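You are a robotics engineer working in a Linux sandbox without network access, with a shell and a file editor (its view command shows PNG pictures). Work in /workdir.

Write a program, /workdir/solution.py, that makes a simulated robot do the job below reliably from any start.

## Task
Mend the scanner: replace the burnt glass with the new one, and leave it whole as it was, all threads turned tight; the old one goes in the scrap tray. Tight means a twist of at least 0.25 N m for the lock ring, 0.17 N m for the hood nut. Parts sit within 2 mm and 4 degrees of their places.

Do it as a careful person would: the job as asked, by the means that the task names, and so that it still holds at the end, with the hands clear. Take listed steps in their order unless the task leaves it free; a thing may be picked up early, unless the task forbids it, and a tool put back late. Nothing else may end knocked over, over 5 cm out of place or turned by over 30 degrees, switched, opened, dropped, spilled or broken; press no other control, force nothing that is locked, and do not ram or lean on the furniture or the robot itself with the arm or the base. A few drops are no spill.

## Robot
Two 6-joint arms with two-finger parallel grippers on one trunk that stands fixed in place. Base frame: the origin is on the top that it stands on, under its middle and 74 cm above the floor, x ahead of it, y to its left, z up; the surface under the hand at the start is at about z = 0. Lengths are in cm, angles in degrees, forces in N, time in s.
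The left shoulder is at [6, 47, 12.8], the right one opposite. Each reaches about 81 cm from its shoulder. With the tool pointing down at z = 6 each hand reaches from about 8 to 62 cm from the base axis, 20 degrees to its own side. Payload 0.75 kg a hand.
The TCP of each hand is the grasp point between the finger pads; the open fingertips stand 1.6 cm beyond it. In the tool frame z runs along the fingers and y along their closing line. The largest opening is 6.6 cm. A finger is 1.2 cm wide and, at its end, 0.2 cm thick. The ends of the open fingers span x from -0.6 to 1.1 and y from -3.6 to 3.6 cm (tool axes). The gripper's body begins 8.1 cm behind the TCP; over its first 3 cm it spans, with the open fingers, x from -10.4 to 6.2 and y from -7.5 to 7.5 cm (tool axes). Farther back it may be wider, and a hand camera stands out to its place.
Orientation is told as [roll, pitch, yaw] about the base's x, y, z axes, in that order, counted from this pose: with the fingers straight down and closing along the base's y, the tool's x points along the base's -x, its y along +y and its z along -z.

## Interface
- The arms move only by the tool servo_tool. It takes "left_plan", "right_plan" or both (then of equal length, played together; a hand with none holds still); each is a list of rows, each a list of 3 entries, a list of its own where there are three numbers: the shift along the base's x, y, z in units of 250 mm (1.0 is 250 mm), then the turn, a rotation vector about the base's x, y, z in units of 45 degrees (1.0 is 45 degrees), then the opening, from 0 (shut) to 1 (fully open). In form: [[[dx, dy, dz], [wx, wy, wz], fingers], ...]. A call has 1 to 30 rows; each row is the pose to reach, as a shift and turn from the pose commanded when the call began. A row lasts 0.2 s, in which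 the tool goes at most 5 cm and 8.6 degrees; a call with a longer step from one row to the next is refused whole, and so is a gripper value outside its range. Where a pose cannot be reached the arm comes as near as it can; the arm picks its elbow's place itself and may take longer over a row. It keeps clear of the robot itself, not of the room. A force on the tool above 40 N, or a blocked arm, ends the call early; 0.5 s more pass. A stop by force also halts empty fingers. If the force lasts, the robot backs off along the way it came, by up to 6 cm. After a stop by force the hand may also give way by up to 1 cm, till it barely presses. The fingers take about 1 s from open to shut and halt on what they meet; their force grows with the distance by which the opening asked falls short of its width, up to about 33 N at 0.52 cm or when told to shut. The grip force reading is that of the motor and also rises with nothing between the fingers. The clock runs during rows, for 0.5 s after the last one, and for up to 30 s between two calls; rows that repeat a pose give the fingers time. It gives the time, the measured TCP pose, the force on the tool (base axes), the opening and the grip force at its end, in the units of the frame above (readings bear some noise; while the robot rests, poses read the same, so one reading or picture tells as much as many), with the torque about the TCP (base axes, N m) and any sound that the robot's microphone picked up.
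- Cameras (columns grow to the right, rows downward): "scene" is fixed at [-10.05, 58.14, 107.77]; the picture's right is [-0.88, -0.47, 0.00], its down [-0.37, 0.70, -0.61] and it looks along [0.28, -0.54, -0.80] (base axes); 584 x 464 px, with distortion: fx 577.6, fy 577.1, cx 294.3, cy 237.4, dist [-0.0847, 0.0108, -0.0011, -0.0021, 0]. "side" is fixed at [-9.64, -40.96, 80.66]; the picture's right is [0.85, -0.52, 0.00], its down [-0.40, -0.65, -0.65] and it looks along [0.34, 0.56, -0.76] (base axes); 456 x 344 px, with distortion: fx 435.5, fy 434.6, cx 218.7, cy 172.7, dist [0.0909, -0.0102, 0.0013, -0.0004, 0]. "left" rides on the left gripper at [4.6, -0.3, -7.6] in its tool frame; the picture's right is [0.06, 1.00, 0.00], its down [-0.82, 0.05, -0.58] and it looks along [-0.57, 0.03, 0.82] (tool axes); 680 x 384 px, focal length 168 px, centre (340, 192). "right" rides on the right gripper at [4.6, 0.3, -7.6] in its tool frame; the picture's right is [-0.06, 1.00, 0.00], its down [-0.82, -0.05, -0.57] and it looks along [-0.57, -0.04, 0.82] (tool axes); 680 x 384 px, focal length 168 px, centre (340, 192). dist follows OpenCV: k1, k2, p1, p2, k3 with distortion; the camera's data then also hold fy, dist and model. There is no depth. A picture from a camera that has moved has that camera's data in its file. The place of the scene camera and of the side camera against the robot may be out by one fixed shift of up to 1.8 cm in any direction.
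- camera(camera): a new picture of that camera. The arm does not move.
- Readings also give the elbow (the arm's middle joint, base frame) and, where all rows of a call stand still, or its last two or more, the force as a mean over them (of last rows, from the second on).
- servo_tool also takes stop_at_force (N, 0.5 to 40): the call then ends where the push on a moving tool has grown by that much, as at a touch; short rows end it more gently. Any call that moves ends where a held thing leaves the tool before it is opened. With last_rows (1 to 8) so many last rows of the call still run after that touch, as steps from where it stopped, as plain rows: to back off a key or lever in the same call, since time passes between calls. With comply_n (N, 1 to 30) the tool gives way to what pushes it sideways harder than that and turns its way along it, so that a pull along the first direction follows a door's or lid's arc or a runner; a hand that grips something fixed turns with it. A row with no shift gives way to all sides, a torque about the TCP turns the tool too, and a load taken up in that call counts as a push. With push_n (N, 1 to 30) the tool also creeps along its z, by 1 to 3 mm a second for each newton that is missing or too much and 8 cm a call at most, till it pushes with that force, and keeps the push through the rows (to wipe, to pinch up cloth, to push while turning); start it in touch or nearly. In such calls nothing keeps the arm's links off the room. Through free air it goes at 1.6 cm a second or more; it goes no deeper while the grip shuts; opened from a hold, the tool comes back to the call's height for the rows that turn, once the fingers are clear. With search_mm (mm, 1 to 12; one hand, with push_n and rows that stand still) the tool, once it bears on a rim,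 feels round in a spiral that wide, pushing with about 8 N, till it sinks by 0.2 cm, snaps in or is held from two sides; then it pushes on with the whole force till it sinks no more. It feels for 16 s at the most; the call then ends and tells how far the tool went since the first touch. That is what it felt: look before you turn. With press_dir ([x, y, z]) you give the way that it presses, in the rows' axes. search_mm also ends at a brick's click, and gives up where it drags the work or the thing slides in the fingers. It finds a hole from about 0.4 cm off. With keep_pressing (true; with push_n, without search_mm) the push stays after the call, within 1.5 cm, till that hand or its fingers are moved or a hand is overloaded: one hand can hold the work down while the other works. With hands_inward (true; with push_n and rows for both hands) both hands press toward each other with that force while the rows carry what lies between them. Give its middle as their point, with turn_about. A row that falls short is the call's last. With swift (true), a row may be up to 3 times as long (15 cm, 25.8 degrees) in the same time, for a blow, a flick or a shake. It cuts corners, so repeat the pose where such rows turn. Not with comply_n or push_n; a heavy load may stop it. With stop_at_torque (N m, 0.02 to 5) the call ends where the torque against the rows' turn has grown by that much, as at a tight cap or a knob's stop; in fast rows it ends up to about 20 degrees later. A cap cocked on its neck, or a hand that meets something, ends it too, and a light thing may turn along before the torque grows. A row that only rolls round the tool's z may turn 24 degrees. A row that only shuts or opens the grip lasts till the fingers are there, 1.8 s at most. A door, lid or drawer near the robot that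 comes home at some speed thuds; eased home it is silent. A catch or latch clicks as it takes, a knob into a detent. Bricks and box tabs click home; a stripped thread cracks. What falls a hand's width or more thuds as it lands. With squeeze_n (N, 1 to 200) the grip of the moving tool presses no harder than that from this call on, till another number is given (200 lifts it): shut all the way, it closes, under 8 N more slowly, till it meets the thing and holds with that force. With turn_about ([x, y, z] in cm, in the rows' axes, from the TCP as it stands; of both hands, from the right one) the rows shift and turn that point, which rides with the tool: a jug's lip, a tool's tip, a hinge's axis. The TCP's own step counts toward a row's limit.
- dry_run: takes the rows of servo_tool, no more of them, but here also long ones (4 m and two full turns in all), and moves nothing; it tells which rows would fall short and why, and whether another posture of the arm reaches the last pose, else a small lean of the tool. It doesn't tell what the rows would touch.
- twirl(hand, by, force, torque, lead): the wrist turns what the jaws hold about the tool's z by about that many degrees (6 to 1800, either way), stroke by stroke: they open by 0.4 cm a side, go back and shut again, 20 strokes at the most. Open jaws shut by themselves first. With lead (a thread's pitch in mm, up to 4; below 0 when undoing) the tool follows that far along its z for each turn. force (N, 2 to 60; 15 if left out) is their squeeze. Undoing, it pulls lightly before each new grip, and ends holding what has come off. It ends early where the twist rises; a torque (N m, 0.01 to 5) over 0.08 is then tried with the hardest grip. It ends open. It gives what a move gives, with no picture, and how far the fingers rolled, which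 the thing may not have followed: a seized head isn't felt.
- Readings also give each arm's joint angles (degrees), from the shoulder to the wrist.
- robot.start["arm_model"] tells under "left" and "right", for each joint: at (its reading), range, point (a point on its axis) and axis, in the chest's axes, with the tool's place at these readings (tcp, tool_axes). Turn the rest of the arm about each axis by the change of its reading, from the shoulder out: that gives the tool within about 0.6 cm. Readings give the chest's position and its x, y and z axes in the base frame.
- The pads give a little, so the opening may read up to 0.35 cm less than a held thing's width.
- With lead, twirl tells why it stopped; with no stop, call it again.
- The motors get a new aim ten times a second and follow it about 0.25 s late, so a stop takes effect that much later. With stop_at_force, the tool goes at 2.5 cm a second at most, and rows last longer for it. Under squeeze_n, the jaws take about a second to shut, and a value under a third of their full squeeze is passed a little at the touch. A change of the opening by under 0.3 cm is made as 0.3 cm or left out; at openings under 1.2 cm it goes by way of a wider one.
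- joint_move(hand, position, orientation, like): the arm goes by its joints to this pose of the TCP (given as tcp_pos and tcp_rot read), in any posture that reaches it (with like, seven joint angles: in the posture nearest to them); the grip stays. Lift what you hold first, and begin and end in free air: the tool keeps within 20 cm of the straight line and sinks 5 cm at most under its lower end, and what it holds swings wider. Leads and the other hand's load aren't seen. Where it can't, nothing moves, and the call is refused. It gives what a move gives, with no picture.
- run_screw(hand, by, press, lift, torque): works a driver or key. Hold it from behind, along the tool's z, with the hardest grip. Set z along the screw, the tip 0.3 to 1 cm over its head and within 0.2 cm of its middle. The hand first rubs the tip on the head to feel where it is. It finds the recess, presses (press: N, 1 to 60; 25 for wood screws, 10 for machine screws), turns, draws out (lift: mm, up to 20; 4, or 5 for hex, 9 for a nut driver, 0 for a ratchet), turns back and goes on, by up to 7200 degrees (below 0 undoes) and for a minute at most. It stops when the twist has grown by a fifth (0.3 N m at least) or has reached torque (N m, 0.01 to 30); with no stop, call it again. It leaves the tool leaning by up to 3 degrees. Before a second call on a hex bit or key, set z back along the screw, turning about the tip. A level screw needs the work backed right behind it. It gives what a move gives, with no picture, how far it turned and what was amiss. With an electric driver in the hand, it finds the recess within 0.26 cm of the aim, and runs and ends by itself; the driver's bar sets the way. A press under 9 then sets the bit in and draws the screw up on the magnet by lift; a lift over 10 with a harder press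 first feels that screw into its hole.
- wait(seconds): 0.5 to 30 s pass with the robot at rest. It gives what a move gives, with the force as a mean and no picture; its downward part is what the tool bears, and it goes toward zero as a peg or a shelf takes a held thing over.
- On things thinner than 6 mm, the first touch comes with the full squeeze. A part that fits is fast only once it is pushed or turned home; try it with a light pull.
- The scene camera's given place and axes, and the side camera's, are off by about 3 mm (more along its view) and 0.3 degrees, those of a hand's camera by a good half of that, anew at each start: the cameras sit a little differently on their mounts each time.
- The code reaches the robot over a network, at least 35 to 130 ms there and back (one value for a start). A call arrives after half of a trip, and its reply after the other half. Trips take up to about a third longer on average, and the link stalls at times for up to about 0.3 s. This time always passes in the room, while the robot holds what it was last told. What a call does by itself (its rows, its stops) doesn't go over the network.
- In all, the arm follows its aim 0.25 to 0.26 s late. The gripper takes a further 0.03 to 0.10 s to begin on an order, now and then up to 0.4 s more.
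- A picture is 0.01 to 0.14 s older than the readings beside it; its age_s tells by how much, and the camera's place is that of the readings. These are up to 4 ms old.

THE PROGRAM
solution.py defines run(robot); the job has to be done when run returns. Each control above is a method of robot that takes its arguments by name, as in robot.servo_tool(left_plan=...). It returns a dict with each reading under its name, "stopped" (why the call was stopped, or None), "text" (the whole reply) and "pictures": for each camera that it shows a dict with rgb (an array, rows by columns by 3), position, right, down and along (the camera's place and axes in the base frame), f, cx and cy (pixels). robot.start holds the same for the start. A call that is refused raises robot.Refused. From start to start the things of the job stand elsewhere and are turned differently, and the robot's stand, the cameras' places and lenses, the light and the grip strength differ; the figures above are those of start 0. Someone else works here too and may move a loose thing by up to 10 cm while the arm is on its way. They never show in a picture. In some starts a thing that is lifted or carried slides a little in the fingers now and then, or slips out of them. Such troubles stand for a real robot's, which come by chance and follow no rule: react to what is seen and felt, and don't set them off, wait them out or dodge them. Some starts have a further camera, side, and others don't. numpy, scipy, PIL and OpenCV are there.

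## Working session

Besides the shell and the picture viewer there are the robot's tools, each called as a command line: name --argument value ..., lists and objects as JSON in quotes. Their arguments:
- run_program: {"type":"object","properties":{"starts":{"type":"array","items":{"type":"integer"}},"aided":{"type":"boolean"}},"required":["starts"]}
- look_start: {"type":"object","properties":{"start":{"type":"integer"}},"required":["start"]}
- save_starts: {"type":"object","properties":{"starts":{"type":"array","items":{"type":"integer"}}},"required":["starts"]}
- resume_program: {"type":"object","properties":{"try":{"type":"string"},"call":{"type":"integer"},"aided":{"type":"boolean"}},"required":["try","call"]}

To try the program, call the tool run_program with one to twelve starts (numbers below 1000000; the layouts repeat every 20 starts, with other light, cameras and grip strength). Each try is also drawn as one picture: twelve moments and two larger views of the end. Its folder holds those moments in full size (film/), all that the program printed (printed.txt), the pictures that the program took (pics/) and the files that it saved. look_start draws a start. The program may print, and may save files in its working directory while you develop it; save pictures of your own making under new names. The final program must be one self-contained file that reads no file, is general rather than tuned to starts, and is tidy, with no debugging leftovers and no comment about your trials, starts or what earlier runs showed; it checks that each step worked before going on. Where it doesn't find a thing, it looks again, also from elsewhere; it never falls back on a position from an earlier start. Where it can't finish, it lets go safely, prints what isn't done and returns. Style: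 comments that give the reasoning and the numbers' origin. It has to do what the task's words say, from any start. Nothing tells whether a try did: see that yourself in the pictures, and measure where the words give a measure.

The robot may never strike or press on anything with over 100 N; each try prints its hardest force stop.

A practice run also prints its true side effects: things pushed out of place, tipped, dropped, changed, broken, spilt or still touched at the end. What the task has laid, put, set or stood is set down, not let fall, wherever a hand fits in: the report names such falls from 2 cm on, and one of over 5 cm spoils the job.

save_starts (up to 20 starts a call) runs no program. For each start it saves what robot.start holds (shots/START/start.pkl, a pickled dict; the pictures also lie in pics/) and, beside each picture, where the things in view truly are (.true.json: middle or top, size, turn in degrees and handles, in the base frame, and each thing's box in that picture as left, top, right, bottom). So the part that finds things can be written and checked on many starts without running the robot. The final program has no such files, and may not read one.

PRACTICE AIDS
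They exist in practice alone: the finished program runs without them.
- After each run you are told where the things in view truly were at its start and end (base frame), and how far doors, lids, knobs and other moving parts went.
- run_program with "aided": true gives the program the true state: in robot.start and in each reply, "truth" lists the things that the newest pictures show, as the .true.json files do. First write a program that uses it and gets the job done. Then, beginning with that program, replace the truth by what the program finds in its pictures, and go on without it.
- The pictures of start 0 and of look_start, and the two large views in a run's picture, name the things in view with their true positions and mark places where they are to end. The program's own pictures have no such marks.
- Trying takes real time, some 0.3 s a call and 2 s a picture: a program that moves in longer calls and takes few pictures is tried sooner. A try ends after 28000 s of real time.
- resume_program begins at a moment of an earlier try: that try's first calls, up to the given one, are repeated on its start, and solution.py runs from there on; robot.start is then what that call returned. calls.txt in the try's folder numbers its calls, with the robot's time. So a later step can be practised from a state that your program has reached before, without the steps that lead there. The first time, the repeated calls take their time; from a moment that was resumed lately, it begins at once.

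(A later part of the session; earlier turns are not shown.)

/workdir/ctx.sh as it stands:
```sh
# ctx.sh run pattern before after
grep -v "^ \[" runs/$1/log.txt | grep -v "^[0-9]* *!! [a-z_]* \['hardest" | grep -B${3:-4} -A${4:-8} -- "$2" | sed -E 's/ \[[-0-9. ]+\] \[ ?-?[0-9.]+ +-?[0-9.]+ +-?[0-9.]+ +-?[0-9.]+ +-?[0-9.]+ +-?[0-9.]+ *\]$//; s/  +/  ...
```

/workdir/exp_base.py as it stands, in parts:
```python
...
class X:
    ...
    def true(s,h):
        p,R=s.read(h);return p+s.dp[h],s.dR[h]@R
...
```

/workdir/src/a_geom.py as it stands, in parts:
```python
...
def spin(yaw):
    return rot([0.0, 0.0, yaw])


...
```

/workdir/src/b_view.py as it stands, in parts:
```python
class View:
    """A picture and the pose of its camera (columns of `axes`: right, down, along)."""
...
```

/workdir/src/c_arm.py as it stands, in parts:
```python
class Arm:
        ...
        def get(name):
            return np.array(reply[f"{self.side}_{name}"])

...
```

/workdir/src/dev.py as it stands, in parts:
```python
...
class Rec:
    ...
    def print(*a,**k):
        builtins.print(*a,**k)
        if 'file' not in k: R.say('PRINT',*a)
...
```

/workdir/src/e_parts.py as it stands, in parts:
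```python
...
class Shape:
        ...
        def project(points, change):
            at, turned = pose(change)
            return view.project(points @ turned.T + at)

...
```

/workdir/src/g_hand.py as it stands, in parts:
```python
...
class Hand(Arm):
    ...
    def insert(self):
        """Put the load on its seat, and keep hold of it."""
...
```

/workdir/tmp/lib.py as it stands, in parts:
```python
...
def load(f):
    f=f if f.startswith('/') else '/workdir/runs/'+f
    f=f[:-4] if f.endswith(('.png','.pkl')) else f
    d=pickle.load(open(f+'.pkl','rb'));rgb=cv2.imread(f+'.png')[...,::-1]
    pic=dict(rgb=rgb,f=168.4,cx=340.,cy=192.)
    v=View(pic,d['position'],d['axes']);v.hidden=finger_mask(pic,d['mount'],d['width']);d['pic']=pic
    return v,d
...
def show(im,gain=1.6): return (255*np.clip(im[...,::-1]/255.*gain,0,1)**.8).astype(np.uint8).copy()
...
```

```bash
cd /workdir; ./ctx.sh 018_start6 "PRINT" 8 6 220; echo ------; ./ctx.sh 018_start8 "does not go" 14 1 220;  echo ------; ./ctx.sh 018_start7 "PRINT" 10 2 320; echo -----;  ./ctx.sh 018_start5 "PRINT the l" 6 1 200
```

```text
189 turn 320 False roll 160.47 tw -0.04 l [29.89 10.52 10.32] [ 0.3 -0.2 102. ] F [ 0.8 -0.8 0.4] T -0.04 w 5.31
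190 pull True l [29.83 10.62 10.63] [ 0.3 -0.2 101.9] F [ 1.2 -0.3 -3.9] T 0.02 w 5.31
192 see 3 tip [ 0.02 -0.01 2.93] hold [1.08 0.3 ] mid [29.77 10.6 11.28] rel [-0.11 0.02 11.28] TRUE [29.3 10.1 11.3] tilt 0 yaw 104.0
192 park l t=332.3 real=305
195 travel l [19.62 27.42 6.41] [ 0.7 1. -105. ] F [ 0.9 -1.1 0.4] T -0.05 w 5.31
196 see 0 tip [ 0.02 -0.02 2.95] hold [1.57 0.27] mid [19.65 27.5 4.71] rel [-10.1 17. 4.71] TRUE [19.5 27. 4.7] tilt 1 yaw -102.0
196 set_down l [19.5 27.5 0. ] [[ 0.26 0.97 0.01]
206 lower False [19.43 27.3 -1.24] rel [-10.31 16.8 -1.24] [-6.6 3.5 22.4]
206 PRINT nothing bears the lock ring; trying again
208 TRUTH [('new glass', [11.7, 22.7, 0.8], 0), ('seal ring', [29.4, 10.1, 8.8], 0), ('air hood', [14.7, 10.6, 3.2], 0), ('lock ring', [19.3, 27.0, 1.3], 0), ('hood nut', [29.9, 26.9, 1.4], 0), ('hood nut', [17.5, -0.2, 
208 recover l t=356.4 real=334
210 weak fit 0.52
210 see 0 tip [-0.14 0.01 1.99] hold [6.29 0.18] mid [19.15 27.13 5.23] rel [-10.59 16.63 5.23] TRUE [19. 26.9 5.5] tilt 0 yaw -102.0
210 park l t=360.6 real=337
212 travel l [22.3 28.95 5.19] [ 0.6 7.1 149.9] F [ 1.7 -2. 0.1] T 0.03 w 5.31
213 see 0 tip [0. 0.01 1.84] hold [4.97 0.15] mid [22.45 28.83 4.61] rel [-7.28 18.31 4.61] TRUE [22.3 28.4 4.8] tilt 6 yaw 154.0
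213 set_down l [22.5 29. 0. ] [[ 0.86 -0.5 0.07]
219 lower True [22.52 29.03 -0.21] rel [-7.21 18.51 -0.21] [-8.7 10.8 37.1]
220 !! servo_tool ['stops so far: 1, the hardest at 41 N', 'stopped in row 1 (left hand): the force on the tool passed its limit at 41 N (the readings are from after the stop)']
220 PRINT STOPPED stopped in row 1 (left hand): the force on the tool passed its limit at 41 N (the readings are from after the stop)
220 STOPPED stopped in row 1 (left hand): the force on the tool passed its limit at 41 N (the readings are from after the stop)
------
348 travel l [19.64 -0.21 11.14] [ -0.3 1.8 -44.1] F [ 0. -0.7 1. ] T 0.0 w 4.0
349 see 4 tip [-0.07 0.01 1.94] hold [ 1.48 -0.06] mid [19.67 -0.2 9.7 ] rel [ 0.11 -0.25 9.7 ] TRUE [19.7 -0.2 9.8] tilt 2 yaw -90.0
350 lower False [19.6 0.07 8.99] rel [0.04 0.02 8.99] [ 1.3 -6.1 0. ]
351 see 4 tip [-0.05 0.01 1.91] hold [ 1.18 -0.09] mid [19.59 0.06 9.53] rel [0.03 0.01 9.53] TRUE [19.6 0. 9.6] tilt 2 yaw -90.0
356 lower True [19.54 -0. 8.31] rel [-0.02 -0.05 8.31] [ 0. -0.3 4.7]
357 see 4 tip [0.17 0. 1.59] hold [-2.15 -0.05] mid [19.41 0.15 9.1 ] rel [-0.14 0.1 9.1 ] TRUE [19.6 0. 8.8] tilt 1 yaw -90.0
360 lower True [19.44 0.11 8.55] rel [-0.11 0.06 8.55] [-1.5 3.6 6.2]
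361 see 4 tip [0.28 0.01 1.47] hold [-5.7 -0.08] mid [19.38 0.14 9.18] rel [-0.17 0.1 9.18] TRUE [19.6 -0.1 8.8] tilt 0 yaw -90.0
364 lower True [19.38 0.06 8.66] rel [-0.17 0.03 8.66] [-2.2 2.2 9.4]
365 weak fit 0.59
365 see 2 tip [0.4 0.06 1.33] hold [-9.55 -0.23] mid [19.41 0.19 9.28] rel [-0.14 0.15 9.28] TRUE [19.6 -0.1 8.8] tilt 0 yaw -90.0
368 lower True [19.39 0.24 8.75] rel [-0.16 0.19 8.75] [-2.4 8.6 5.1]
369 weak fit 0.53
369 see 4 tip [0.47 0.03 1.31] hold [-12.91 -0.15] mid [19.25 0.21 9.27] rel [-0.27 0.17 9.27] TRUE [19.6 -0.1 8.8] tilt 0 yaw -90.0
369 PRINT the seal ring does not go onto its seat; trying again
371 TRUTH [('new glass', [19.5, -0.1, 8.0], 0), ('seal ring', [19.6, -0.1, 8.8], 0), ('air hood', [4.8, 15.6, 3.2], 0), ('lock ring', [20.2, 24.0, 1.3], 0), ('hood nut', [14.6, 17.5, 1.4], 0), ('hood nut', [19.2, -16.0, 
------
277 insert l t=485.4 real=434
278 travel l [29.49 4.96 11.41] [ -0.2 1.2 -44.4] F [ 1.4 -0.6 1.1] T 0.06 w 4.12
279 see 4 tip [ 0.02 -0. 1.84] hold [1.26 0. ] mid [29.45 5. 10.07] rel [ 0.07 -0.2 10.07] TRUE [29.6 4.8 10.2] tilt 2 yaw -105.0
280 lower False [29.39 5.28 8.92] rel [0.01 0.08 8.92] [ 2.5 -3.4 0.7]
281 see 3 tip [0.03 0.01 1.81] hold [1.01 0.04] mid [29.4 5.3 9.46] rel [0.01 0.09 9.46] TRUE [29.6 5.1 9.5] tilt 2 yaw -105.0
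287 lower True [29.4 5.15 8.12] rel [ 0.01 -0.05 8.12] [ 1.2 -0.7 9.2]
288 see 3 tip [ 0.33 -0.01 1.37] hold [-2.3 0.06] mid [29.25 5.3 9.06] rel [-0.16 0.12 9.06] TRUE [29.6 5. 8.8] tilt 0 yaw -105.0
289 grip 5.6 l [29.48 5.09 9.93] [ 0.2 0.6 -44.5] F [ 2.2 -2.7 0.2] T -0.03 w 5.64
291 see 4 l [29.44 5.18 11.62] [ 0.3 1.1 -44.6] F [-0.4 0. -1.1] T 0.0 w 5.64
291 behold [29.26 5.28 8.55] 0.9 -14.5 rel [-0.16 0.1 8.55] TRUE [29.6 5. 8.8] tilt 0 yaw -105.0
291 PRINT the seal ring does not sit right; trying again
293 TRUTH [('new glass', [29.5, 5.0, 8.1], 0), ('seal ring', [29.6, 5.0, 8.8], 0), ('air hood', [16.8, 16.6, 3.2], 0), ('lock ring', [37.4, 18.7, 1.3], 0), ('hood nut', [30.1, 21.2, 1.4], 0), ('hood nut', [18.0, -4.2, 1.4], 0), ('burnt glass', [30.3, -16.2, 1.2], 0), ('scrap tray', [29.7, -16.6, 1.3], 0), ('leaflet', [
293 recover l t=501.3 real=457
-----
331 settle off [-0.09 0.16 -0.21]
332 grip 0.0 l [15. 21.66 2.59] [ 0.4 0.6 -75. ] F [0.5 0.1 0.5] T -0.02 w 5.28
334 see 0 tip [-0.28 -0.01 2.56] hold [1.7 0.08] mid [15.12 21.34 3.79] rel [ 1.23 21.36 3.79] TRUE [15.8 21.4 3.8] tilt 0 yaw -27.0
334 insert l t=568.4 real=545
336 travel l [14.18 -0.29 12.16] [ 0.3 0.1 -44. ] F [-0.3 -0.7 1.3] T -0.05 w 5.28
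337 see 4 tip [-0.26 -0.04 2.54] hold [1. 0.18] mid [14.33 -0.48 10.9 ] rel [ 0.14 -0.44 10.9 ] TRUE [14.7 -0.4 10.9] tilt 1 yaw 4.0
337 PRINT the lock ring sits askew in the fingers; trying again
339 TRUTH [('new glass', [14.5, 0.0, 8.1], 0), ('seal ring', [14.6, -0.1, 8.8], 0), ('air hood', [2.2, 14.6, 3.2], 0), ('lock ring', [14.7, -0.4, 10.9], 1), ('hood nut', [20.4, 15.8, 1.4], 0), ('hood 
--
427 see 0 tip [-0.02 -0.02 6.72] hold [1.12 0.12] mid [ 1.37 14.43 5.48] rel [-12.62 14.64 5.48] TRUE [ 2. 14.8 5.5] tilt 0 yaw 44.0
427 insert l t=722.6 real=758
428 !! dry_run left hand would fall short: row 4, 5, 6, 7, 8, 9 (row 4: the arm would meet the robot's body; short by 2.6 cm and 22.0 degrees; another posture of the arm reaches the last pose)
429 !! dry_run left hand would fall short: row 4, 5, 6, 7, 8, 9 (row 4: the arm would meet the robot's body; short by 2.6 cm and 22.0 degrees; another posture of the arm reaches the last pose)
430 !! dry_run left hand would fall short: row 4, 5, 6, 7, 8, 9 (row 4: the arm would meet the robot's body; short by 2.6 cm and 22.0 degrees; another posture of the arm reaches the last pose)
431 !! dry_run left hand would fall short: row 4, 5, 6, 7, 8, 9 (row 4: the arm would meet the robot's body; short by 2.6 cm and 22.0 degrees; another posture of the arm reaches the last pose)
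431 PRINT the left hand cannot bring the hood to its seat; trying again
433 TRUTH [('new glass', [14.5, 0.0, 8.0], 0), ('seal ring', [14.6, -0.1, 8.8], 0), ('air hood', [2.0, 14.8, 5.6], 0), ('lock ring', [14.5, 0.0, 8.3], 0), ('hood nut', [20.4, 15.8, 1.4], 0), ('hood nu
```

```bash
cd /workdir; ./ctx.sh 018_start10 "PRINT stopped" 4 1 420; echo ------; ./ctx.sh 018_start8 "PRINT stopped" 5 16 380
```

```text
123 travel l [23.89 26.05 6.82] [ 0.8 0.5 -164.8] F [ 0. -1. 0.8] T 0.05 w 2.24
124 see 0 tip [ 0.11 -0. 3.3 ] hold [-0.06 0.17] mid [24.01 26.05 4.92] rel [10.9 15.78 4.92] TRUE [25.3 25.9 4.9] tilt 2 yaw 96.0
124 set_down l [24. 26. 0.] [[ 0.97 0.26 -0. ]
125 !! servo_tool ['stopped in row 4 (left hand): the held thing left the tool']
125 PRINT stopped in row 4 (left hand): the held thing left the tool; trying again
127 TRUTH [('new glass', [0.9, 19.3, 0.8], 0), ('air hood', [14.5, 10.0, 9.4], 0), ('lock ring', [14.5, 10.0, 8.3], 0), ('hood nut', [18.9, 26.3, 1.4], 0), ('hood nut', [25.7, 25.2, 1.5], 19), ('burnt glass', [14.5, 10.0, 8.0], 0), ('leaflet', [39.5, 13.8, 13.3], 0), ('scrap tray', [29.4, -18.3, 1.3], 0)]
--
181 grip 0.0 l [13.27 10.23 10.15] [ 0.1 -0. 120.5] F [ 0.1 1.1 -0.8] T 0.0 w 5.32
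182 turn 320 False roll 159.44 tw -0.1 l [13.29 10.26 10.21] [-0. -0.1 79.6] F [ 0.5 0.5 -1.1] T -0.1 w 5.32
183 pull True l [13.23 10.25 10.51] [-0.4 0.1 79.6] F [ 0.4 -0.7 -1.9] T 0.02 w 5.32
184 !! servo_tool ['stopped in row 6 (left hand): the held thing left the tool']
184 PRINT stopped in row 6 (left hand): the held thing left the tool; trying again
186 TRUTH [('new glass', [0.9, 19.3, 0.8], 0), ('seal ring', [14.5, 10.0, 8.8], 0), ('air hood', [31.3, 44.2, 3.2], 0), ('lock ring', [14.5, 10.0, 8.6], 0), ('hood nut', [18.9, 26.3, 1.4], 0), ('hood nut', [25.6, 25.6, 1.4], 0), ('burnt glass', [14.5, 10.0, 8.1], 0), ('leaflet', [39.5, 13.8, 13.3], 0), ('scrap tray', [29.4, -18.3, 1.3], 0)]
--
259 grip 0.0 l [13.36 10.22 9.72] [ -0.2 0.3 -45.1] F [-1. 0.4 0. ] T 0.0 w 3.48
261 see 3 tip [0.05 0.01 2.35] hold [ 1.68 -0.21] mid [13.29 10.28 9.55] rel [-0.1 0.11 9.55] TRUE [14.5 10.1 9.5] tilt 0 yaw -90.0
261 park l t=415.4 real=385
264 !! servo_tool ['heard: thud', 'stopped in row 15 (left hand): the held thing left the tool']
264 PRINT stopped in row 15 (left hand): the held thing left the tool; trying again
266 TRUTH [('new glass', [0.9, 19.3, 0.8], 0), ('seal ring', [22.2, 31.9, 0.5], 0), ('air hood', [31.3, 44.2, 3.2], 0), ('lock ring', [-6.5, 13.7, 1.3], 0), ('hood nut', [18.9, 26.3, 1.4], 0), ('hood nut', [25.6, 25.6, 1.4], 0), ('burnt glass', [3.0, -7.0, 0.8], 180), ('leaflet', [39.5, 13.8, 13.3], 0), ('scrap tray', [29.4, -18.3, 1.3], 0)]
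------
514 behold [ 19.49 -16.1 -0.06] 0.0 36.4 rel [ -0.3 -16.16 -0.06] TRUE [ 19.2 -16. 1.4] tilt 0 yaw -23.0
518 grip 0.0 r [ 19.57 -16.04 3.12] [-0.2 -0.8 60.3] F [ 0.6 0.4 -0.3] T -0.01 w 2.24
520 see 0 tip [ 0.15 -0. 3.13] hold [-0.79 -0.18] mid [ 19.61 -16.19 3.95] rel [ -0.17 -16.25 3.95] TRUE [ 19.4 -16.1 4. ] tilt 0 yaw -23.0
520 insert r t=858.0 real=963
521 !! servo_tool ['stopped in row 6 (right hand): the held thing left the tool']
521 PRINT stopped in row 6 (right hand): the held thing left the tool; trying again
523 TRUTH [('new glass', [19.5, -0.1, 8.0], 0), ('seal ring', [19.5, 0.0, 8.8], 0), ('air hood', [19.5, 0.0, 9.4], 0), ('lock ring', [19.5, 0.0, 8.3], 0), ('hood nut', [14.6, 17.5, 1.4], 0), ('hood nut', [14.8, -14.5, 1.4], 180), ('burnt glass', [19.8, -31.1, 1.2], 0), ('scrap tray', [19.9, -31.1, 1.3], 0), ('leaflet', [45.0, 1.1, 13.3], 0)]
523 recover l t=859.9 real=970
523 recover r t=859.9 real=970
524 grip 1.5 r [ 19.74 -15.79 15.46] [-0.3 -0.3 60.9] F [-0.6 0.2 0.2] T -0.01 w 1.51
526 travel r [ 17.67 -20.49 18.25] [ 0.1 -0.6 66.1] F [-0.2 2.4 -0.1] T -0.02 w 1.51
527 see 0 r [ 17.67 -20.49 18.25] [ 0.1 -0.6 66.1] F [-0.2 2.4 -0.1] T -0.02 w 1.51
527 spot hood nut 1.0 [ 15. -15.25 0. ] 0 TRUE [ 14.8 -14.5 1.4] tilt 180 yaw 160.0
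527 pick r hood nut t=865.3 real=974
528 travel r [ 15.04 -15.35 8.22] [-0.1 0.2 44.9] F [ 0.4 -0.1 1.5] T 0.03 w 3.81
529 see 0 r [ 15.04 -15.35 8.22] [-0.1 0.2 44.9] F [ 0.4 -0.1 1.5] T 0.03 w 3.81
529 weak fit 0.35
529 PRINT the hood nut is not where it was; trying again
531 TRUTH [('new glass', [19.5, -0.1, 8.0], 0), ('seal ring', [19.5, 0.0, 8.8], 0), ('air hood', [19.5, 0.0, 9.4], 0), ('lock ring', [19.5, 0.0, 8.3], 0), ('hood nut', [14.6, 17.5, 1.4], 0), ('hood nut', [14.8, -14.5, 1.4], 180), ('burnt glass', [19.8, -31.1, 1.2], 0), ('scrap tray', [19.9, -31.1, 1.3], 0), ('leaflet', [45.0, 1.1, 13.3], 0)]
531 recover l t=867.5 real=982
531 recover r t=867.5 real=982
533 travel r [ 13.76 -19.96 18.18] [-0.2 -0.2 74. ] F [-0.8 0.3 -1.2] T -0.03 w 3.81
```

```bash
cd /workdir; python3 - <<'E'
import pickle,numpy as np
np.set_printoptions(suppress=True,precision=1,linewidth=200)
for run in ('017_start3','018_start8','018_start10','018_start13'):
    L=pickle.load(open(f'runs/{run}/log.pkl','rb'))
    for i,(n,k,r) in enumerate(L):
        if r.get('stopped') and 'left the tool' in r['stopped']:
            side='left' if 'left hand' in r['stopped'] else 'right'
            j=max(j for j in range(i) if L[j][0]=='servo_tool' and 'squeeze_n' in L[j][1])
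            print(run,i+1,r['stopped'][:20],'grip at',L[j][2]['t'],L[j][2][side+'_tcp_pos'],'sq',L[j][1]['squeeze_n'],'F',L[j][2][side+'_gripper_force'],'| before',L[i-1][2].get('t'),'| stop',r['t'],r[side+'_tcp_pos'],r[side+'_gripper_width'],len(k[side+'_plan']))
            print('    ',[ (L[m][2]['t'],L[m][2][side+'_tcp_pos'],L[m][2][side+'_gripper_force']) for m in range(j+1,i) if L[m][0]=='servo_tool'][-3:])
E
```

```text
017_start3 177 stopped in row 6 (le grip at 328.3 [24.73, 10.54, 10.24] sq 200 F 32.8 | before None | stop 337.5 [26.05, 13.54, 16.29] 0.0 22
     [(331.7, [24.67, 10.53, 10.27], 32.8), (332.8, [24.63, 10.58, 10.53], 32.8), (334.8, [24.56, 10.62, 13.04], 33.2)]
018_start8 521 stopped in row 6 (ri grip at 856.2 [20.22, -17.06, 2.87] sq 200 F 33.0 | before None | stop 859.9 [20.57, -16.82, 15.28] 0.0 15
     [(858.0, [20.35, -17.11, 5.46], 33.0)]
018_start10 125 stopped in row 4 (le grip at 199.2 [13.9, 2.18, 10.45] sq 200 F 32.3 | before None | stop 222.6 [25.27, 25.17, 4.78] 0.0 4
     [(211.9, [21.29, 11.89, 20.3], 33.1), (218.4, [25.01, 25.38, 20.69], 32.9), (220.8, [25.02, 25.35, 6.95], 32.6)]
018_start10 184 stopped in row 6 (le grip at 312.8 [13.9, 9.24, 10.12] sq 200 F 32.9 | before 317.1 | stop 319.0 [13.85, 9.15, 13.11] 2.44 6
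     [(316.1, [13.92, 9.27, 10.18], 32.4), (317.1, [13.85, 9.25, 10.48], 32.7)]
018_start10 264 stopped in row 15 (l grip at 414.1 [13.96, 9.26, 9.68] sq 15 F 12.5 | before None | stop 420.1 [14.82, 1.73, 15.72] 0.86 30
     [(415.4, [13.96, 9.25, 11.11], 12.4)]
018_start13 61 stopped in row 4 (le grip at 98.8 [24.73, 12.25, 10.38] sq 200 F 32.9 | before None | stop 110.0 [24.08, 21.87, 4.4] 0.0 4
     [(103.1, [24.75, 12.26, 10.78], 32.9), (104.5, [24.77, 12.22, 12.14], 32.9), (108.1, [23.94, 22.08, 6.4], 33.3)]
018_start13 356 stopped in row 6 (le grip at 570.7 [17.95, 26.54, 2.72] sq 200 F 32.4 | before 570.7 | stop 572.5 [18.19, 26.42, 5.25] 1.5 6
     []
018_start13 610 stopped in row 1 (le grip at 978.2 [24.03, 21.84, 3.31] sq 200 F 32.7 | before None | stop 980.9 [24.06, 21.83, 5.99] 0.0 15
     [(980.0, [24.03, 21.87, 5.82], 0.1)]
018_start13 625 stopped in row 8 (le grip at 994.5 [23.63, 21.69, 3.25] sq 200 F 32.5 | before None | stop 998.6 [24.1, 20.07, 15.51] 0.0 15
     [(996.3, [23.68, 21.7, 5.61], 33.3)]
```

```bash
cd /workdir; ls runs/018_start10/*.png | tail -12; ls runs/018_start8/*.png | tail -8; ls runs/018_start13/*.png | tail -9; ls runs/00[2-6]*/ | head -60
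```

```text
runs/018_start10/p0226_see.png
runs/018_start10/p0235_sealring.png
runs/018_start10/p0238_sealring.png
runs/018_start10/p0248_see.png
runs/018_start10/p0253_see.png
runs/018_start10/p0261_burntglass.png
runs/018_start10/p0266_scene.png
runs/018_start10/p0271_see.png
runs/018_start10/p0275_scene.png
runs/018_start10/p0277_scene.png
runs/018_start10/p0279_scene.png
runs/018_start10/p0281_scene.png
runs/018_start8/p0536_see.png
runs/018_start8/p0538_scene.png
runs/018_start8/p0541_see.png
runs/018_start8/p0543_see.png
runs/018_start8/p0545_scene.png
runs/018_start8/p0548_see.png
runs/018_start8/p0550_see.png
runs/018_start8/p0552_scene.png
runs/018_start13/p0620_see.png
runs/018_start13/p0624_hoodnut.png
runs/018_start13/p0627_scene.png
runs/018_start13/p0631_see.png
runs/018_start13/p0636_see.png
runs/018_start13/p0639_see.png
runs/018_start13/p0645_hoodnut.png
runs/018_start13/p0647_scene.png
runs/018_start13/p0649_hoodnut.png
runs/002_start0/:
calls.txt
film
film.png
log.pkl
pics
printed.txt
solution.py

runs/003_start0/:
calls.txt
film
film.png
log.pkl
pics
printed.txt
solution.py

runs/003_start4/:
calls.txt
film
film.png
log.pkl
pics
printed.txt
solution.py

runs/004_start0/:
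calls.txt
film
film.png
log.pkl
log.txt
p004_fix.png
p007_fix.png
p012_above.png
p019_at.png
p021_tw.png
p023_tw.png
p025_tw.png
p027_tw.png
p029_tw.png
p031_tw.png
pics
printed.txt
solution.py

runs/005_start0/:
calls.txt
film
film.png
log.pkl
log.txt
p002_tw.png
p004_tw.png
p006_tw.png
p008_tw.png
p010_tw.png
p012_tw.png
pics
```

```bash
cd /workdir; python3 - <<'E'
import sys;sys.path.insert(0,'tmp')
from lib import *
ims=[]
def crop(f,c,h=40,sc=5):
    v,d=load(f)
    if isinstance(c,str): c=[t['centre'] for t in d['truth'] if t['name']==c][0]
    p=v.project(np.array(c,float)).round().astype(int);im=np.pad(v.rgb,((h,h),(h,h),(0,0)))[p[1]:p[1]+2*h,p[0]:p[0]+2*h]
    return cv2.resize(show(im),(400,400),interpolation=cv2.INTER_CUBIC)
ims=[crop('018_start10/p0271_see',[1.8,-7,.8],30),crop('018_start10/p0253_see',[13.3,10.2,8.0],60),crop('018_start8/p0529_see',[15,-14.8,1.4],40),crop('018_start8/p0513_see' if 0 else sorted(glob.glob('/workdir/runs/018_start8/p051*_see.png'))[0],[19.5,-16.1,1.4],40)]
st=pickle.load(open('shots/9/start.pkl','rb'))
best=None
for s in range(20):
  st=pickle.load(open(f'shots/{s}/start.pkl','rb'))
  for cam,p in st['pictures'].items():
    import json
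    t=[t for t in json.load(open(f'shots/{s}/pics/000_{cam}.true.json'))['things'] if t['name']=='leaflet' and 'box' in t]
    if t and cam in('scene','side'):
        b=t[0]['box'];a=(b[2]-b[0])*(b[3]-b[1])
        if s in(9,10,11,13,16) and(best is None or a>best[0]): best=(a,s,cam,t[0],p)
a,s,cam,t,p=best;v=View(p);A=spin(t['yaw']+90);c=np.array([*t['centre'][:2],0])+A@[-9.65,0,0]
Z,Y=np.meshgrid(np.linspace(27.5,-1,600),np.linspace(22,-22,900),indexing='ij')
im=cv2.remap(v.rgb,v.project(np.dstack([Z*14.7/26.5,Y,Z])@A.T+c).astype(np.float32),None,cv2.INTER_CUBIC)
W=np.zeros((1000,1600,3),np.uint8);W[:400]=np.hstack(ims);W[400:,:900]=show(im,1.2);cv2.imwrite('tmp/m.png',W)
E
```

```text
(no output)
```

View /workdir/tmp/m.png

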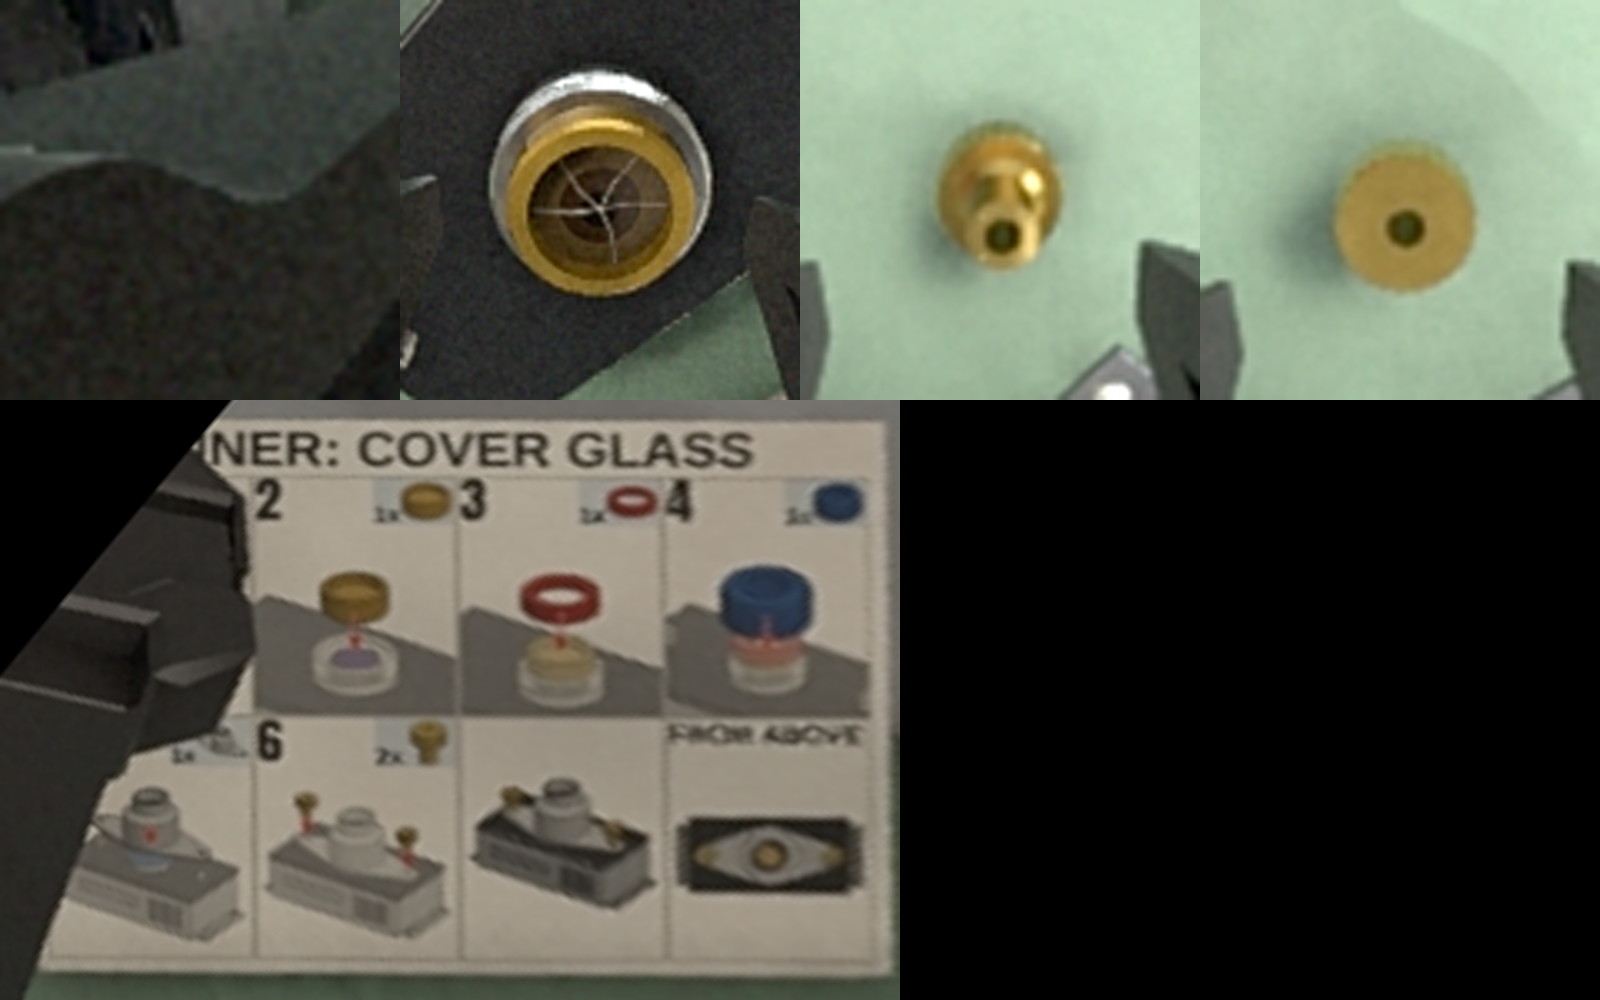

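```bash
cd /workdir; cat > tmp/calls.py <<'E'
import pickle,numpy as np,sys
np.set_printoptions(suppress=True,precision=2,linewidth=200)
run,a,b=sys.argv[1],int(sys.argv[2]),int(sys.argv[3])
L=pickle.load(open(f'/workdir/runs/{run}/log.pkl','rb'))
for i in range(a-1,b):
    n,k,r=L[i]
    if n!='servo_tool': print(i+1,n);continue
    s='left' if 'left_plan' in k else 'right'
    print(i+1,r['t'],len(k[s+'_plan']),np.array(k[s+'_plan'][-1][0])*25,r[s+'_tcp_pos'],r[s+'_tcp_rot'],'F',r[s+'_wrist_force'],r[s+'_wrist_torque'],r[s+'_gripper_width'],r[s+'_gripper_force'])
E
python3 tmp/calls.py 018_start6 195 220; echo; python3 tmp/calls.py 018_start13 200 213; echo;  python3 tmp/calls.py 018_start8 350 357; echo; ./ctx.sh 018_start13 "^511 *see" 9 0; python3 tmp/calls.py 018_start13 503 511
```

```text
195 345.6 27 [ -3.83   6.3  -10.75] [18.9, 26.76, 6.45] [-0.5, -2.1, -100.9] F [0.9, -1.1, 0.4] [0.01, 0.0, -0.05] 5.31 33.1
196 camera
197 347.2 4 [-0.27 -0.02 -2.53] [18.71, 26.85, 3.85] [-0.9, -1.5, -100.5] F [0.7, 0.5, -1.2] [-0.02, -0.01, -0.03] 5.31 32.8
198 348.3 2 [ 0.08 -0.03 -0.31] [18.67, 26.78, 3.54] [-0.7, -1.1, -100.6] F [0.2, -0.2, 1.3] [-0.09, 0.02, -0.05] 5.31 32.8
199 349.3 2 [ 0.24  0.11 -0.3 ] [18.69, 26.8, 3.27] [-0.7, -1.1, -100.5] F [-0.9, -0.8, 1.5] [0.03, 0.02, 0.08] 5.31 33.0
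200 350.3 2 [ 0.07  0.01 -0.3 ] [18.75, 26.84, 3.03] [-0.7, -1.1, -100.7] F [-1.0, 0.6, 10.9] [0.07, 0.28, -0.02] 5.31 33.1
201 351.3 2 [ 0.05 -0.01 -0.3 ] [18.77, 26.84, 2.98] [-0.7, -1.1, -100.7] F [-4.4, 3.2, 20.5] [0.17, 0.23, 0.0] 5.31 32.5
202 352.3 2 [ 0.04 -0.01 -0.3 ] [18.78, 26.8, 2.81] [-0.8, -1.1, -100.8] F [-5.1, 5.2, 23.1] [0.23, 0.2, -0.04] 5.31 32.6
203 353.4 2 [ 0.04  0.01 -0.3 ] [18.8, 26.7, 2.54] [-0.8, -1.1, -100.7] F [-6.0, 5.6, 23.3] [0.23, 0.18, -0.1] 5.31 33.0
204 354.4 2 [ 0.04  0.06 -0.3 ] [18.78, 26.68, 2.26] [-0.7, -1.3, -100.9] F [-6.3, 4.0, 22.4] [0.25, 0.21, -0.08] 5.31 32.8
205 355.4 2 [ 0.05  0.08 -0.3 ] [18.8, 26.67, 2.0] [-0.7, -1.4, -101.2] F [-7.1, 3.2, 22.6] [0.2, 0.23, -0.09] 5.31 32.3
206 356.4 2 [ 0.05  0.09 -0.29] [18.83, 26.64, 1.78] [-0.6, -1.5, -101.4] F [-6.6, 3.5, 22.4] [0.21, 0.24, -0.07] 5.31 32.5
207 camera
208 camera
209 360.6 9 [-0.45 -1.09  5.59] [18.41, 26.48, 6.02] [-0.9, -1.8, -102.4] F [0.1, 0.4, -2.3] [0.02, -0.06, 0.03] 5.31 32.8
210 camera
211 dry_run
212 367.0 27 [ 3.19  2.3  -1.17] [21.77, 28.31, 5.26] [4.1, 7.1, 154.6] F [1.7, -2.0, 0.1] [0.04, 0.02, 0.03] 5.31 33.0
213 camera
214 368.7 4 [-0.06  0.35 -2.92] [21.77, 28.54, 2.6] [3.2, 4.6, 154.9] F [-0.1, -0.7, 1.3] [0.02, 0.01, 0.05] 5.31 32.3
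215 369.7 2 [ 0.13  0.02 -0.36] [21.95, 28.48, 2.31] [3.2, 5.1, 154.9] F [0.6, -0.5, 0.7] [0.02, 0.03, 0.01] 5.31 32.7
216 370.7 2 [-0.01  0.03 -0.3 ] [21.87, 28.57, 2.05] [3.2, 5.1, 154.9] F [0.1, -0.3, 1.6] [0.01, 0.06, -0.01] 5.31 32.8
217 371.7 2 [ 0.03 -0.02 -0.3 ] [21.92, 28.6, 1.8] [3.2, 5.1, 155.0] F [-0.4, -0.2, 5.2] [0.1, 0.12, -0.02] 5.29 32.6
218 372.7 2 [-0.13 -0.15 -0.3 ] [21.93, 28.57, 1.73] [2.9, 5.3, 155.0] F [-4.9, 4.4, 18.3] [0.02, 0.14, 0.01] 5.29 32.6
219 373.8 2 [-0.   -0.01 -0.3 ] [21.94, 28.56, 1.71] [2.9, 5.3, 155.0] F [-8.7, 10.8, 37.1] [0.1, 0.36, -0.06] 5.29 31.9
220 374.5 3 [ 0.26 -0.13  0.98] [21.94, 28.56, 1.73] [2.8, 5.4, 155.0] F [-0.6, 0.5, 5.0] [-0.17, 0.12, -0.05] 5.29 32.2

200 366.4 9 [ -0.13   0.14 -10.63] [18.21, 26.56, 6.15] [0.8, -0.4, -32.8] F [-1.1, -0.3, 1.1] [0.04, -0.02, 0.03] 5.24 32.4
201 camera
202 367.9 4 [-0.07 -0.2  -2.46] [18.17, 26.37, 3.66] [1.0, 0.9, -32.8] F [0.1, -0.2, 1.1] [0.03, -0.02, -0.01] 5.24 33.4
203 368.8 2 [-0.02 -0.03 -0.31] [18.03, 26.33, 3.31] [0.8, 1.4, -32.9] F [-0.5, -0.7, 1.0] [0.07, 0.0, 0.02] 5.24 32.5
204 369.8 2 [ 0.06 -0.   -0.3 ] [18.09, 26.32, 3.02] [0.8, 1.4, -32.9] F [-1.8, -0.2, 0.8] [0.01, 0.0, 0.01] 5.24 33.5
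205 370.8 2 [ 0.03  0.   -0.3 ] [18.1, 26.31, 2.91] [0.7, 1.4, -32.9] F [-2.0, 1.9, 8.5] [0.15, -0.15, 0.04] 5.24 32.5
206 371.7 2 [ 0.02  0.01 -0.3 ] [18.09, 26.28, 2.82] [0.7, 1.4, -32.9] F [-3.9, 5.2, 21.5] [0.34, 0.06, 0.06] 5.24 32.8
207 372.7 2 [ 0.03  0.02 -0.3 ] [18.14, 26.26, 2.68] [0.6, 1.3, -32.9] F [-5.6, 7.6, 28.0] [0.36, 0.13, 0.08] 5.24 32.7
208 373.7 2 [-0.    0.04 -0.3 ] [18.21, 26.23, 2.37] [0.4, 1.0, -32.9] F [-5.7, 7.7, 29.4] [0.38, 0.12, 0.05] 5.24 33.7
209 374.6 2 [-0.04  0.06 -0.3 ] [18.24, 26.2, 2.23] [0.3, 0.8, -32.9] F [-4.6, 7.4, 31.3] [0.34, 0.08, 0.09] 5.24 33.3
210 375.6 2 [-0.22 -0.02 -0.3 ] [18.26, 26.2, 2.05] [0.3, 0.7, -32.9] F [-4.4, 9.4, 32.9] [0.42, 0.09, 0.15] 5.24 32.9
211 376.6 2 [-0.08  0.08 -0.3 ] [18.27, 26.2, 1.8] [0.1, 0.3, -32.8] F [-3.7, 7.6, 34.4] [0.38, 0.14, 0.01] 5.24 32.8
212 377.6 2 [-0.09  0.09 -0.3 ] [18.24, 26.2, 1.64] [0.0, 0.1, -32.8] F [-3.6, 5.8, 37.9] [0.56, 0.12, 0.02] 5.24 33.4
213 camera

350 618.8 2 [-0.05  0.23  1.12] [19.16, -1.27, 10.81] [1.1, -2.3, -43.4] F [1.3, -6.1, 0.0] [0.01, 0.01, -0.05] 4.0 9.8
351 camera
352 619.9 2 [-0.08 -0.    0.13] [19.15, -1.33, 10.88] [0.8, -2.7, -43.5] F [1.3, -4.5, 0.1] [-0.02, 0.01, 0.04] 4.0 9.7
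353 620.9 2 [ 0.02  0.04 -0.35] [19.19, -1.28, 10.61] [0.9, -3.2, -43.5] F [2.0, -5.7, 0.4] [0.02, 0.01, -0.02] 4.0 9.5
354 621.8 2 [-0.06  0.05 -1.35] [19.13, -1.36, 10.47] [0.7, -3.4, -43.6] F [1.1, -1.3, 2.0] [0.02, 0.0, -0.04] 4.0 9.8
355 622.8 2 [-0.02  0.05 -0.3 ] [19.08, -1.3, 10.13] [0.7, -3.4, -43.5] F [0.8, -1.1, 2.4] [-0.02, 0.03, -0.01] 4.0 10.4
356 623.8 2 [ 0.    0.02 -0.3 ] [19.08, -1.31, 10.12] [0.6, -3.4, -43.6] F [0.0, -0.3, 4.7] [0.01, -0.04, -0.01] 4.0 10.0
357 camera

492 see 3 tip [ 0.17 -0.03 3.14] hold [-0.58 0.25] mid [24.47 -2.61 9.23] rel [-0.1 -7.02 9.23] TRUE [24.5 -2. 9.1] tilt 1 yaw 9.0
498 lower True [24.59 -2.49 7.61] rel [ 0.02 -6.89 7.61] [-0.1 -1. 9.8]
499 see 3 tip [ 0.18 -0.04 3.13] hold [-0.63 0.29] mid [24.59 -2.49 9.02] rel [ 0.02 -6.9 9.02] TRUE [24.6 -1.8 8.9] tilt 0 yaw 9.0
502 lower True [24.62 -2.24 7.63] rel [ 0.04 -6.64 7.63] [0.7 4.1 1.4]
503 see 3 tip [ 0.17 -0.04 3.14] hold [-0.6 0.33] mid [24.63 -2.25 9.01] rel [ 0.04 -6.66 9.01] TRUE [24.6 -1.6 8.9] tilt 1 yaw 10.0
506 lower True [24.55 -2.15 7.58] rel [-0.04 -6.56 7.58] [1.4 4.2 2.8]
507 see 3 tip [ 0.24 -0.04 3.11] hold [-1.75 0.32] mid [24.51 -2.18 9.02] rel [-0.08 -6.59 9.02] TRUE [24.5 -1.6 8.9] tilt 3 yaw 10.0
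510 lower True [24.81 -2.24 7.43] rel [ 0.21 -6.65 7.43] [4. 5.9 2.2]
511 weak fit 0.41
511 see 3 tip [ 0.24 -0.04 3.27] hold [-2.05 0.32] mid [24.85 -2.25 8.65] rel [ 0.25 -6.66 8.65] TRUE [24.7 -1.8 8.7] tilt 14 yaw 11.0
503 camera
504 783.5 17 [ 0.1   0.29 -0.45] [24.2, -1.51, 10.74] [3.3, 0.0, 44.8] F [-0.9, -3.3, 1.0] [0.04, -0.02, 0.0] 2.23 33.4
505 784.5 2 [-0.   -0.    0.01] [24.21, -1.51, 10.74] [3.3, 0.1, 44.8] F [-2.2, -3.4, 0.8] [0.05, -0.03, -0.03] 2.23 33.2
506 785.4 2 [-0.04 -0.28  0.38] [24.23, -1.52, 10.75] [3.6, -0.7, 44.8] F [1.4, 4.2, 2.8] [-0.04, 0.0, -0.08] 2.23 32.9
507 camera
508 789.6 17 [ 0.1   0.31 -0.43] [24.57, -1.52, 10.55] [3.3, -0.1, 44.4] F [0.8, 1.0, 1.9] [0.01, 0.01, 0.0] 2.23 33.0
509 790.6 2 [-0.09 -0.22 -0.49] [24.57, -1.54, 10.55] [3.4, -0.6, 44.6] F [1.6, 3.0, 7.2] [-0.07, -0.03, -0.02] 2.23 32.7
510 791.5 2 [-0.43  0.08  0.73] [24.54, -1.57, 10.56] [3.5, -0.7, 44.6] F [4.0, 5.9, 2.2] [0.01, -0.07, 0.04] 2.23 33.3
511 camera
```

```bash
cd /workdir; cat > tmp/st.py <<'E'
import re,glob,sys,pickle,numpy as np
np.set_printoptions(suppress=True,precision=2,linewidth=220)
num=lambda s:np.array([float(x) for x in re.findall(r'-?\d+\.?\d*(?:e-?\d+)?',s)])
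runs=[r for p in sys.argv[1:] for r in sorted(glob.glob(f'/workdir/runs/{p}_*'))]
for r in runs:
    L=[l for l in open(r+'/log.txt')];out=[];cur=None
    for l in L:
        if '=====' in l: step=l.split('=====')[1].split('t=')[0].split()[-1]
        if ' insert ' in l: cur=[step];out.append(cur)
        elif cur is not None and 'lower True' in l:
            x=num(re.search(r'rel \[([^\]]*)\]',l).group(1));x[1]=(x[1]+3.5)%7-3.5;cur.append(f'{np.hypot(*x[:2]):.2f}@{x[2]:.2f}')
        elif cur is not None and any(k in l for k in('grip','start_thread','PRINT')): cur=None
    print(r.split('/')[-1],' | '.join(' '.join(c) for c in out))
E
python3 tmp/st.py 016 017 018
python3 - <<'E'
import pickle,numpy as np,glob
np.set_printoptions(suppress=True,precision=1,linewidth=220)
for r in sorted(glob.glob('runs/01[678]_*')):
    L=pickle.load(open(r+'/log.pkl','rb'));F=[];last={}
    for n,k,x in L:
        if n!='servo_tool': continue
        s='left' if 'left_plan' in k else 'right'
        if s in last and len(k[s+'_plan'])==2 and k[s+'_plan'][-1][0][2]*25<-.2 and last[s][2]-x[s+'_tcp_pos'][2]>.24: F.append(x[s+'_wrist_force'][2])
        last[s]=x[s+'_tcp_pos']
    print(r,len(F),np.percentile(F,[0,10,50,75,85,90,95]))
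E
```

```text
016_start0 glass 0.09@7.82 0.13@7.55 0.05@7.57 0.04@7.58 | glass 0.06@7.39 | ring 0.10@7.83 | ring 0.11@7.38 | hood 0.01@6.31 | nut 0.10@7.32 | nut 0.03@7.23
017_start1 glass 0.15@7.57 | ring 0.09@8.24 | ring 0.16@7.85 0.22@7.87 0.07@7.45 | hood 0.03@6.26 | nut | nut 0.07@7.35 | nut 0.14@7.59 0.15@7.61 0.09@7.31
017_start2 glass 0.08@7.44 0.07@7.48 | ring | ring 0.09@7.82 0.17@7.44
017_start3 
017_start4 glass 0.06@7.37 | ring 0.02@8.30 | ring 0.09@7.87 0.20@7.50 | hood 0.01@6.30 | nut 0.10@7.31 | nut 0.14@7.65 0.08@7.36
018_start10 
018_start11 glass 0.08@7.32 | ring 0.11@8.17 | ring 0.10@7.40 | hood 0.06@6.22 | nut 0.02@7.15 | nut 0.09@7.33
018_start12 glass 0.05@7.34 | ring 0.10@7.72 | ring 0.13@7.39 | hood 0.10@6.22 | nut 0.09@7.24 | nut 0.06@7.67 0.22@7.69 0.11@7.38
018_start13 glass 0.02@7.25 | ring 0.13@8.20 | ring 0.10@7.38 | hood 0.01@6.27 | nut 0.11@7.61 0.36@7.63 0.44@7.58 0.41@7.43 | nut 0.11@7.33 | nut | nut | nut
018_start14 glass 0.17@7.67 0.12@7.79 0.13@7.27 | ring 0.05@8.38 | ring 0.05@7.61 0.15@7.16 | hood 0.10@6.09 | nut 0.08@7.28 | nut 0.11@7.19
018_start2 glass 0.10@7.60 0.09@7.42 | ring 0.12@7.63 | ring 0.08@7.35 | hood 0.06@6.22 | nut 0.06@7.35 | nut | nut 0.06@7.41
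018_start3 glass 0.05@7.35 | ring 0.23@7.57 | ring 0.10@7.73 0.11@7.39 | hood 0.10@6.24 | nut 0.09@7.29 | nut 0.07@7.61 0.08@7.34
018_start5 glass 0.07@7.40 | ring 0.09@8.25 | ring | ring 0.11@7.42 | hood
018_start6 
018_start7 glass 0.05@7.28 | ring 0.05@8.12 | ring 0.07@7.98 | ring 0.17@7.66 0.12@7.63 0.06@7.44 | hood 0.00@6.21 | nut 0.09@7.34 | nut 0.14@7.29
018_start8 glass 0.15@7.87 0.12@7.44 | ring 0.05@8.31 0.13@8.55 0.17@8.66 0.25@8.75 | ring 0.06@8.27 | ring 0.12@7.43 | hood 0.29@7.55 0.12@6.29 | nut
018_start9 glass 0.08@7.35 | ring 0.04@8.16 | ring 0.16@7.85 0.16@7.77 0.16@7.41 | hood 0.01@6.24 | nut 0.16@7.59 0.05@7.28 | nut 0.13@7.30
runs/016_start0 40 [-1.6 -0.7  0.3  1.5  2.   2.6  3.9]
runs/017_start1 31 [-0.8 -0.4  0.5  1.4  1.6  1.8  2.4]
runs/017_start2 21 [-0.2  0.   0.9  1.5  2.   2.1  3.4]
runs/017_start3 9 [-1.2 -0.2  1.2  1.4  1.8  2.6  4.1]
runs/017_start4 27 [-1.3 -0.1  0.3  0.8  1.1  1.5  1.9]
runs/018_start10 10 [-0.7  0.   0.9  1.2  1.4  1.7  2.9]
runs/018_start11 49 [-0.9 -0.2  0.8  1.3  2.2  4.2  5.2]
runs/018_start12 47 [-1.  -0.   0.7  1.1  1.5  1.7  3.7]
runs/018_start13 39 [-2.3 -0.6  0.7  1.2  1.7  3.9  8.6]
runs/018_start14 32 [-1.4 -0.6  0.7  1.4  1.5  1.7  3.5]
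runs/018_start2 39 [-1.2 -0.5  0.7  1.4  3.4  5.6  6.3]
runs/018_start3 36 [-0.8 -0.2  0.6  1.2  1.6  1.7  1.9]
runs/018_start5 31 [-0.8 -0.2  0.8  1.2  1.8  2.   3.9]
runs/018_start6 14 [-0.4  0.1  1.6  9.6 22.4 22.5 22.8]
runs/018_start7 36 [-0.8 -0.6  0.9  1.3  1.8  2.   2.5]
runs/018_start8 38 [-1.9 -0.2  0.6  1.   1.2  1.3  2.6]
runs/018_start9 40 [-0.5 -0.1  0.7  1.3  2.2  2.6  4.1]
```

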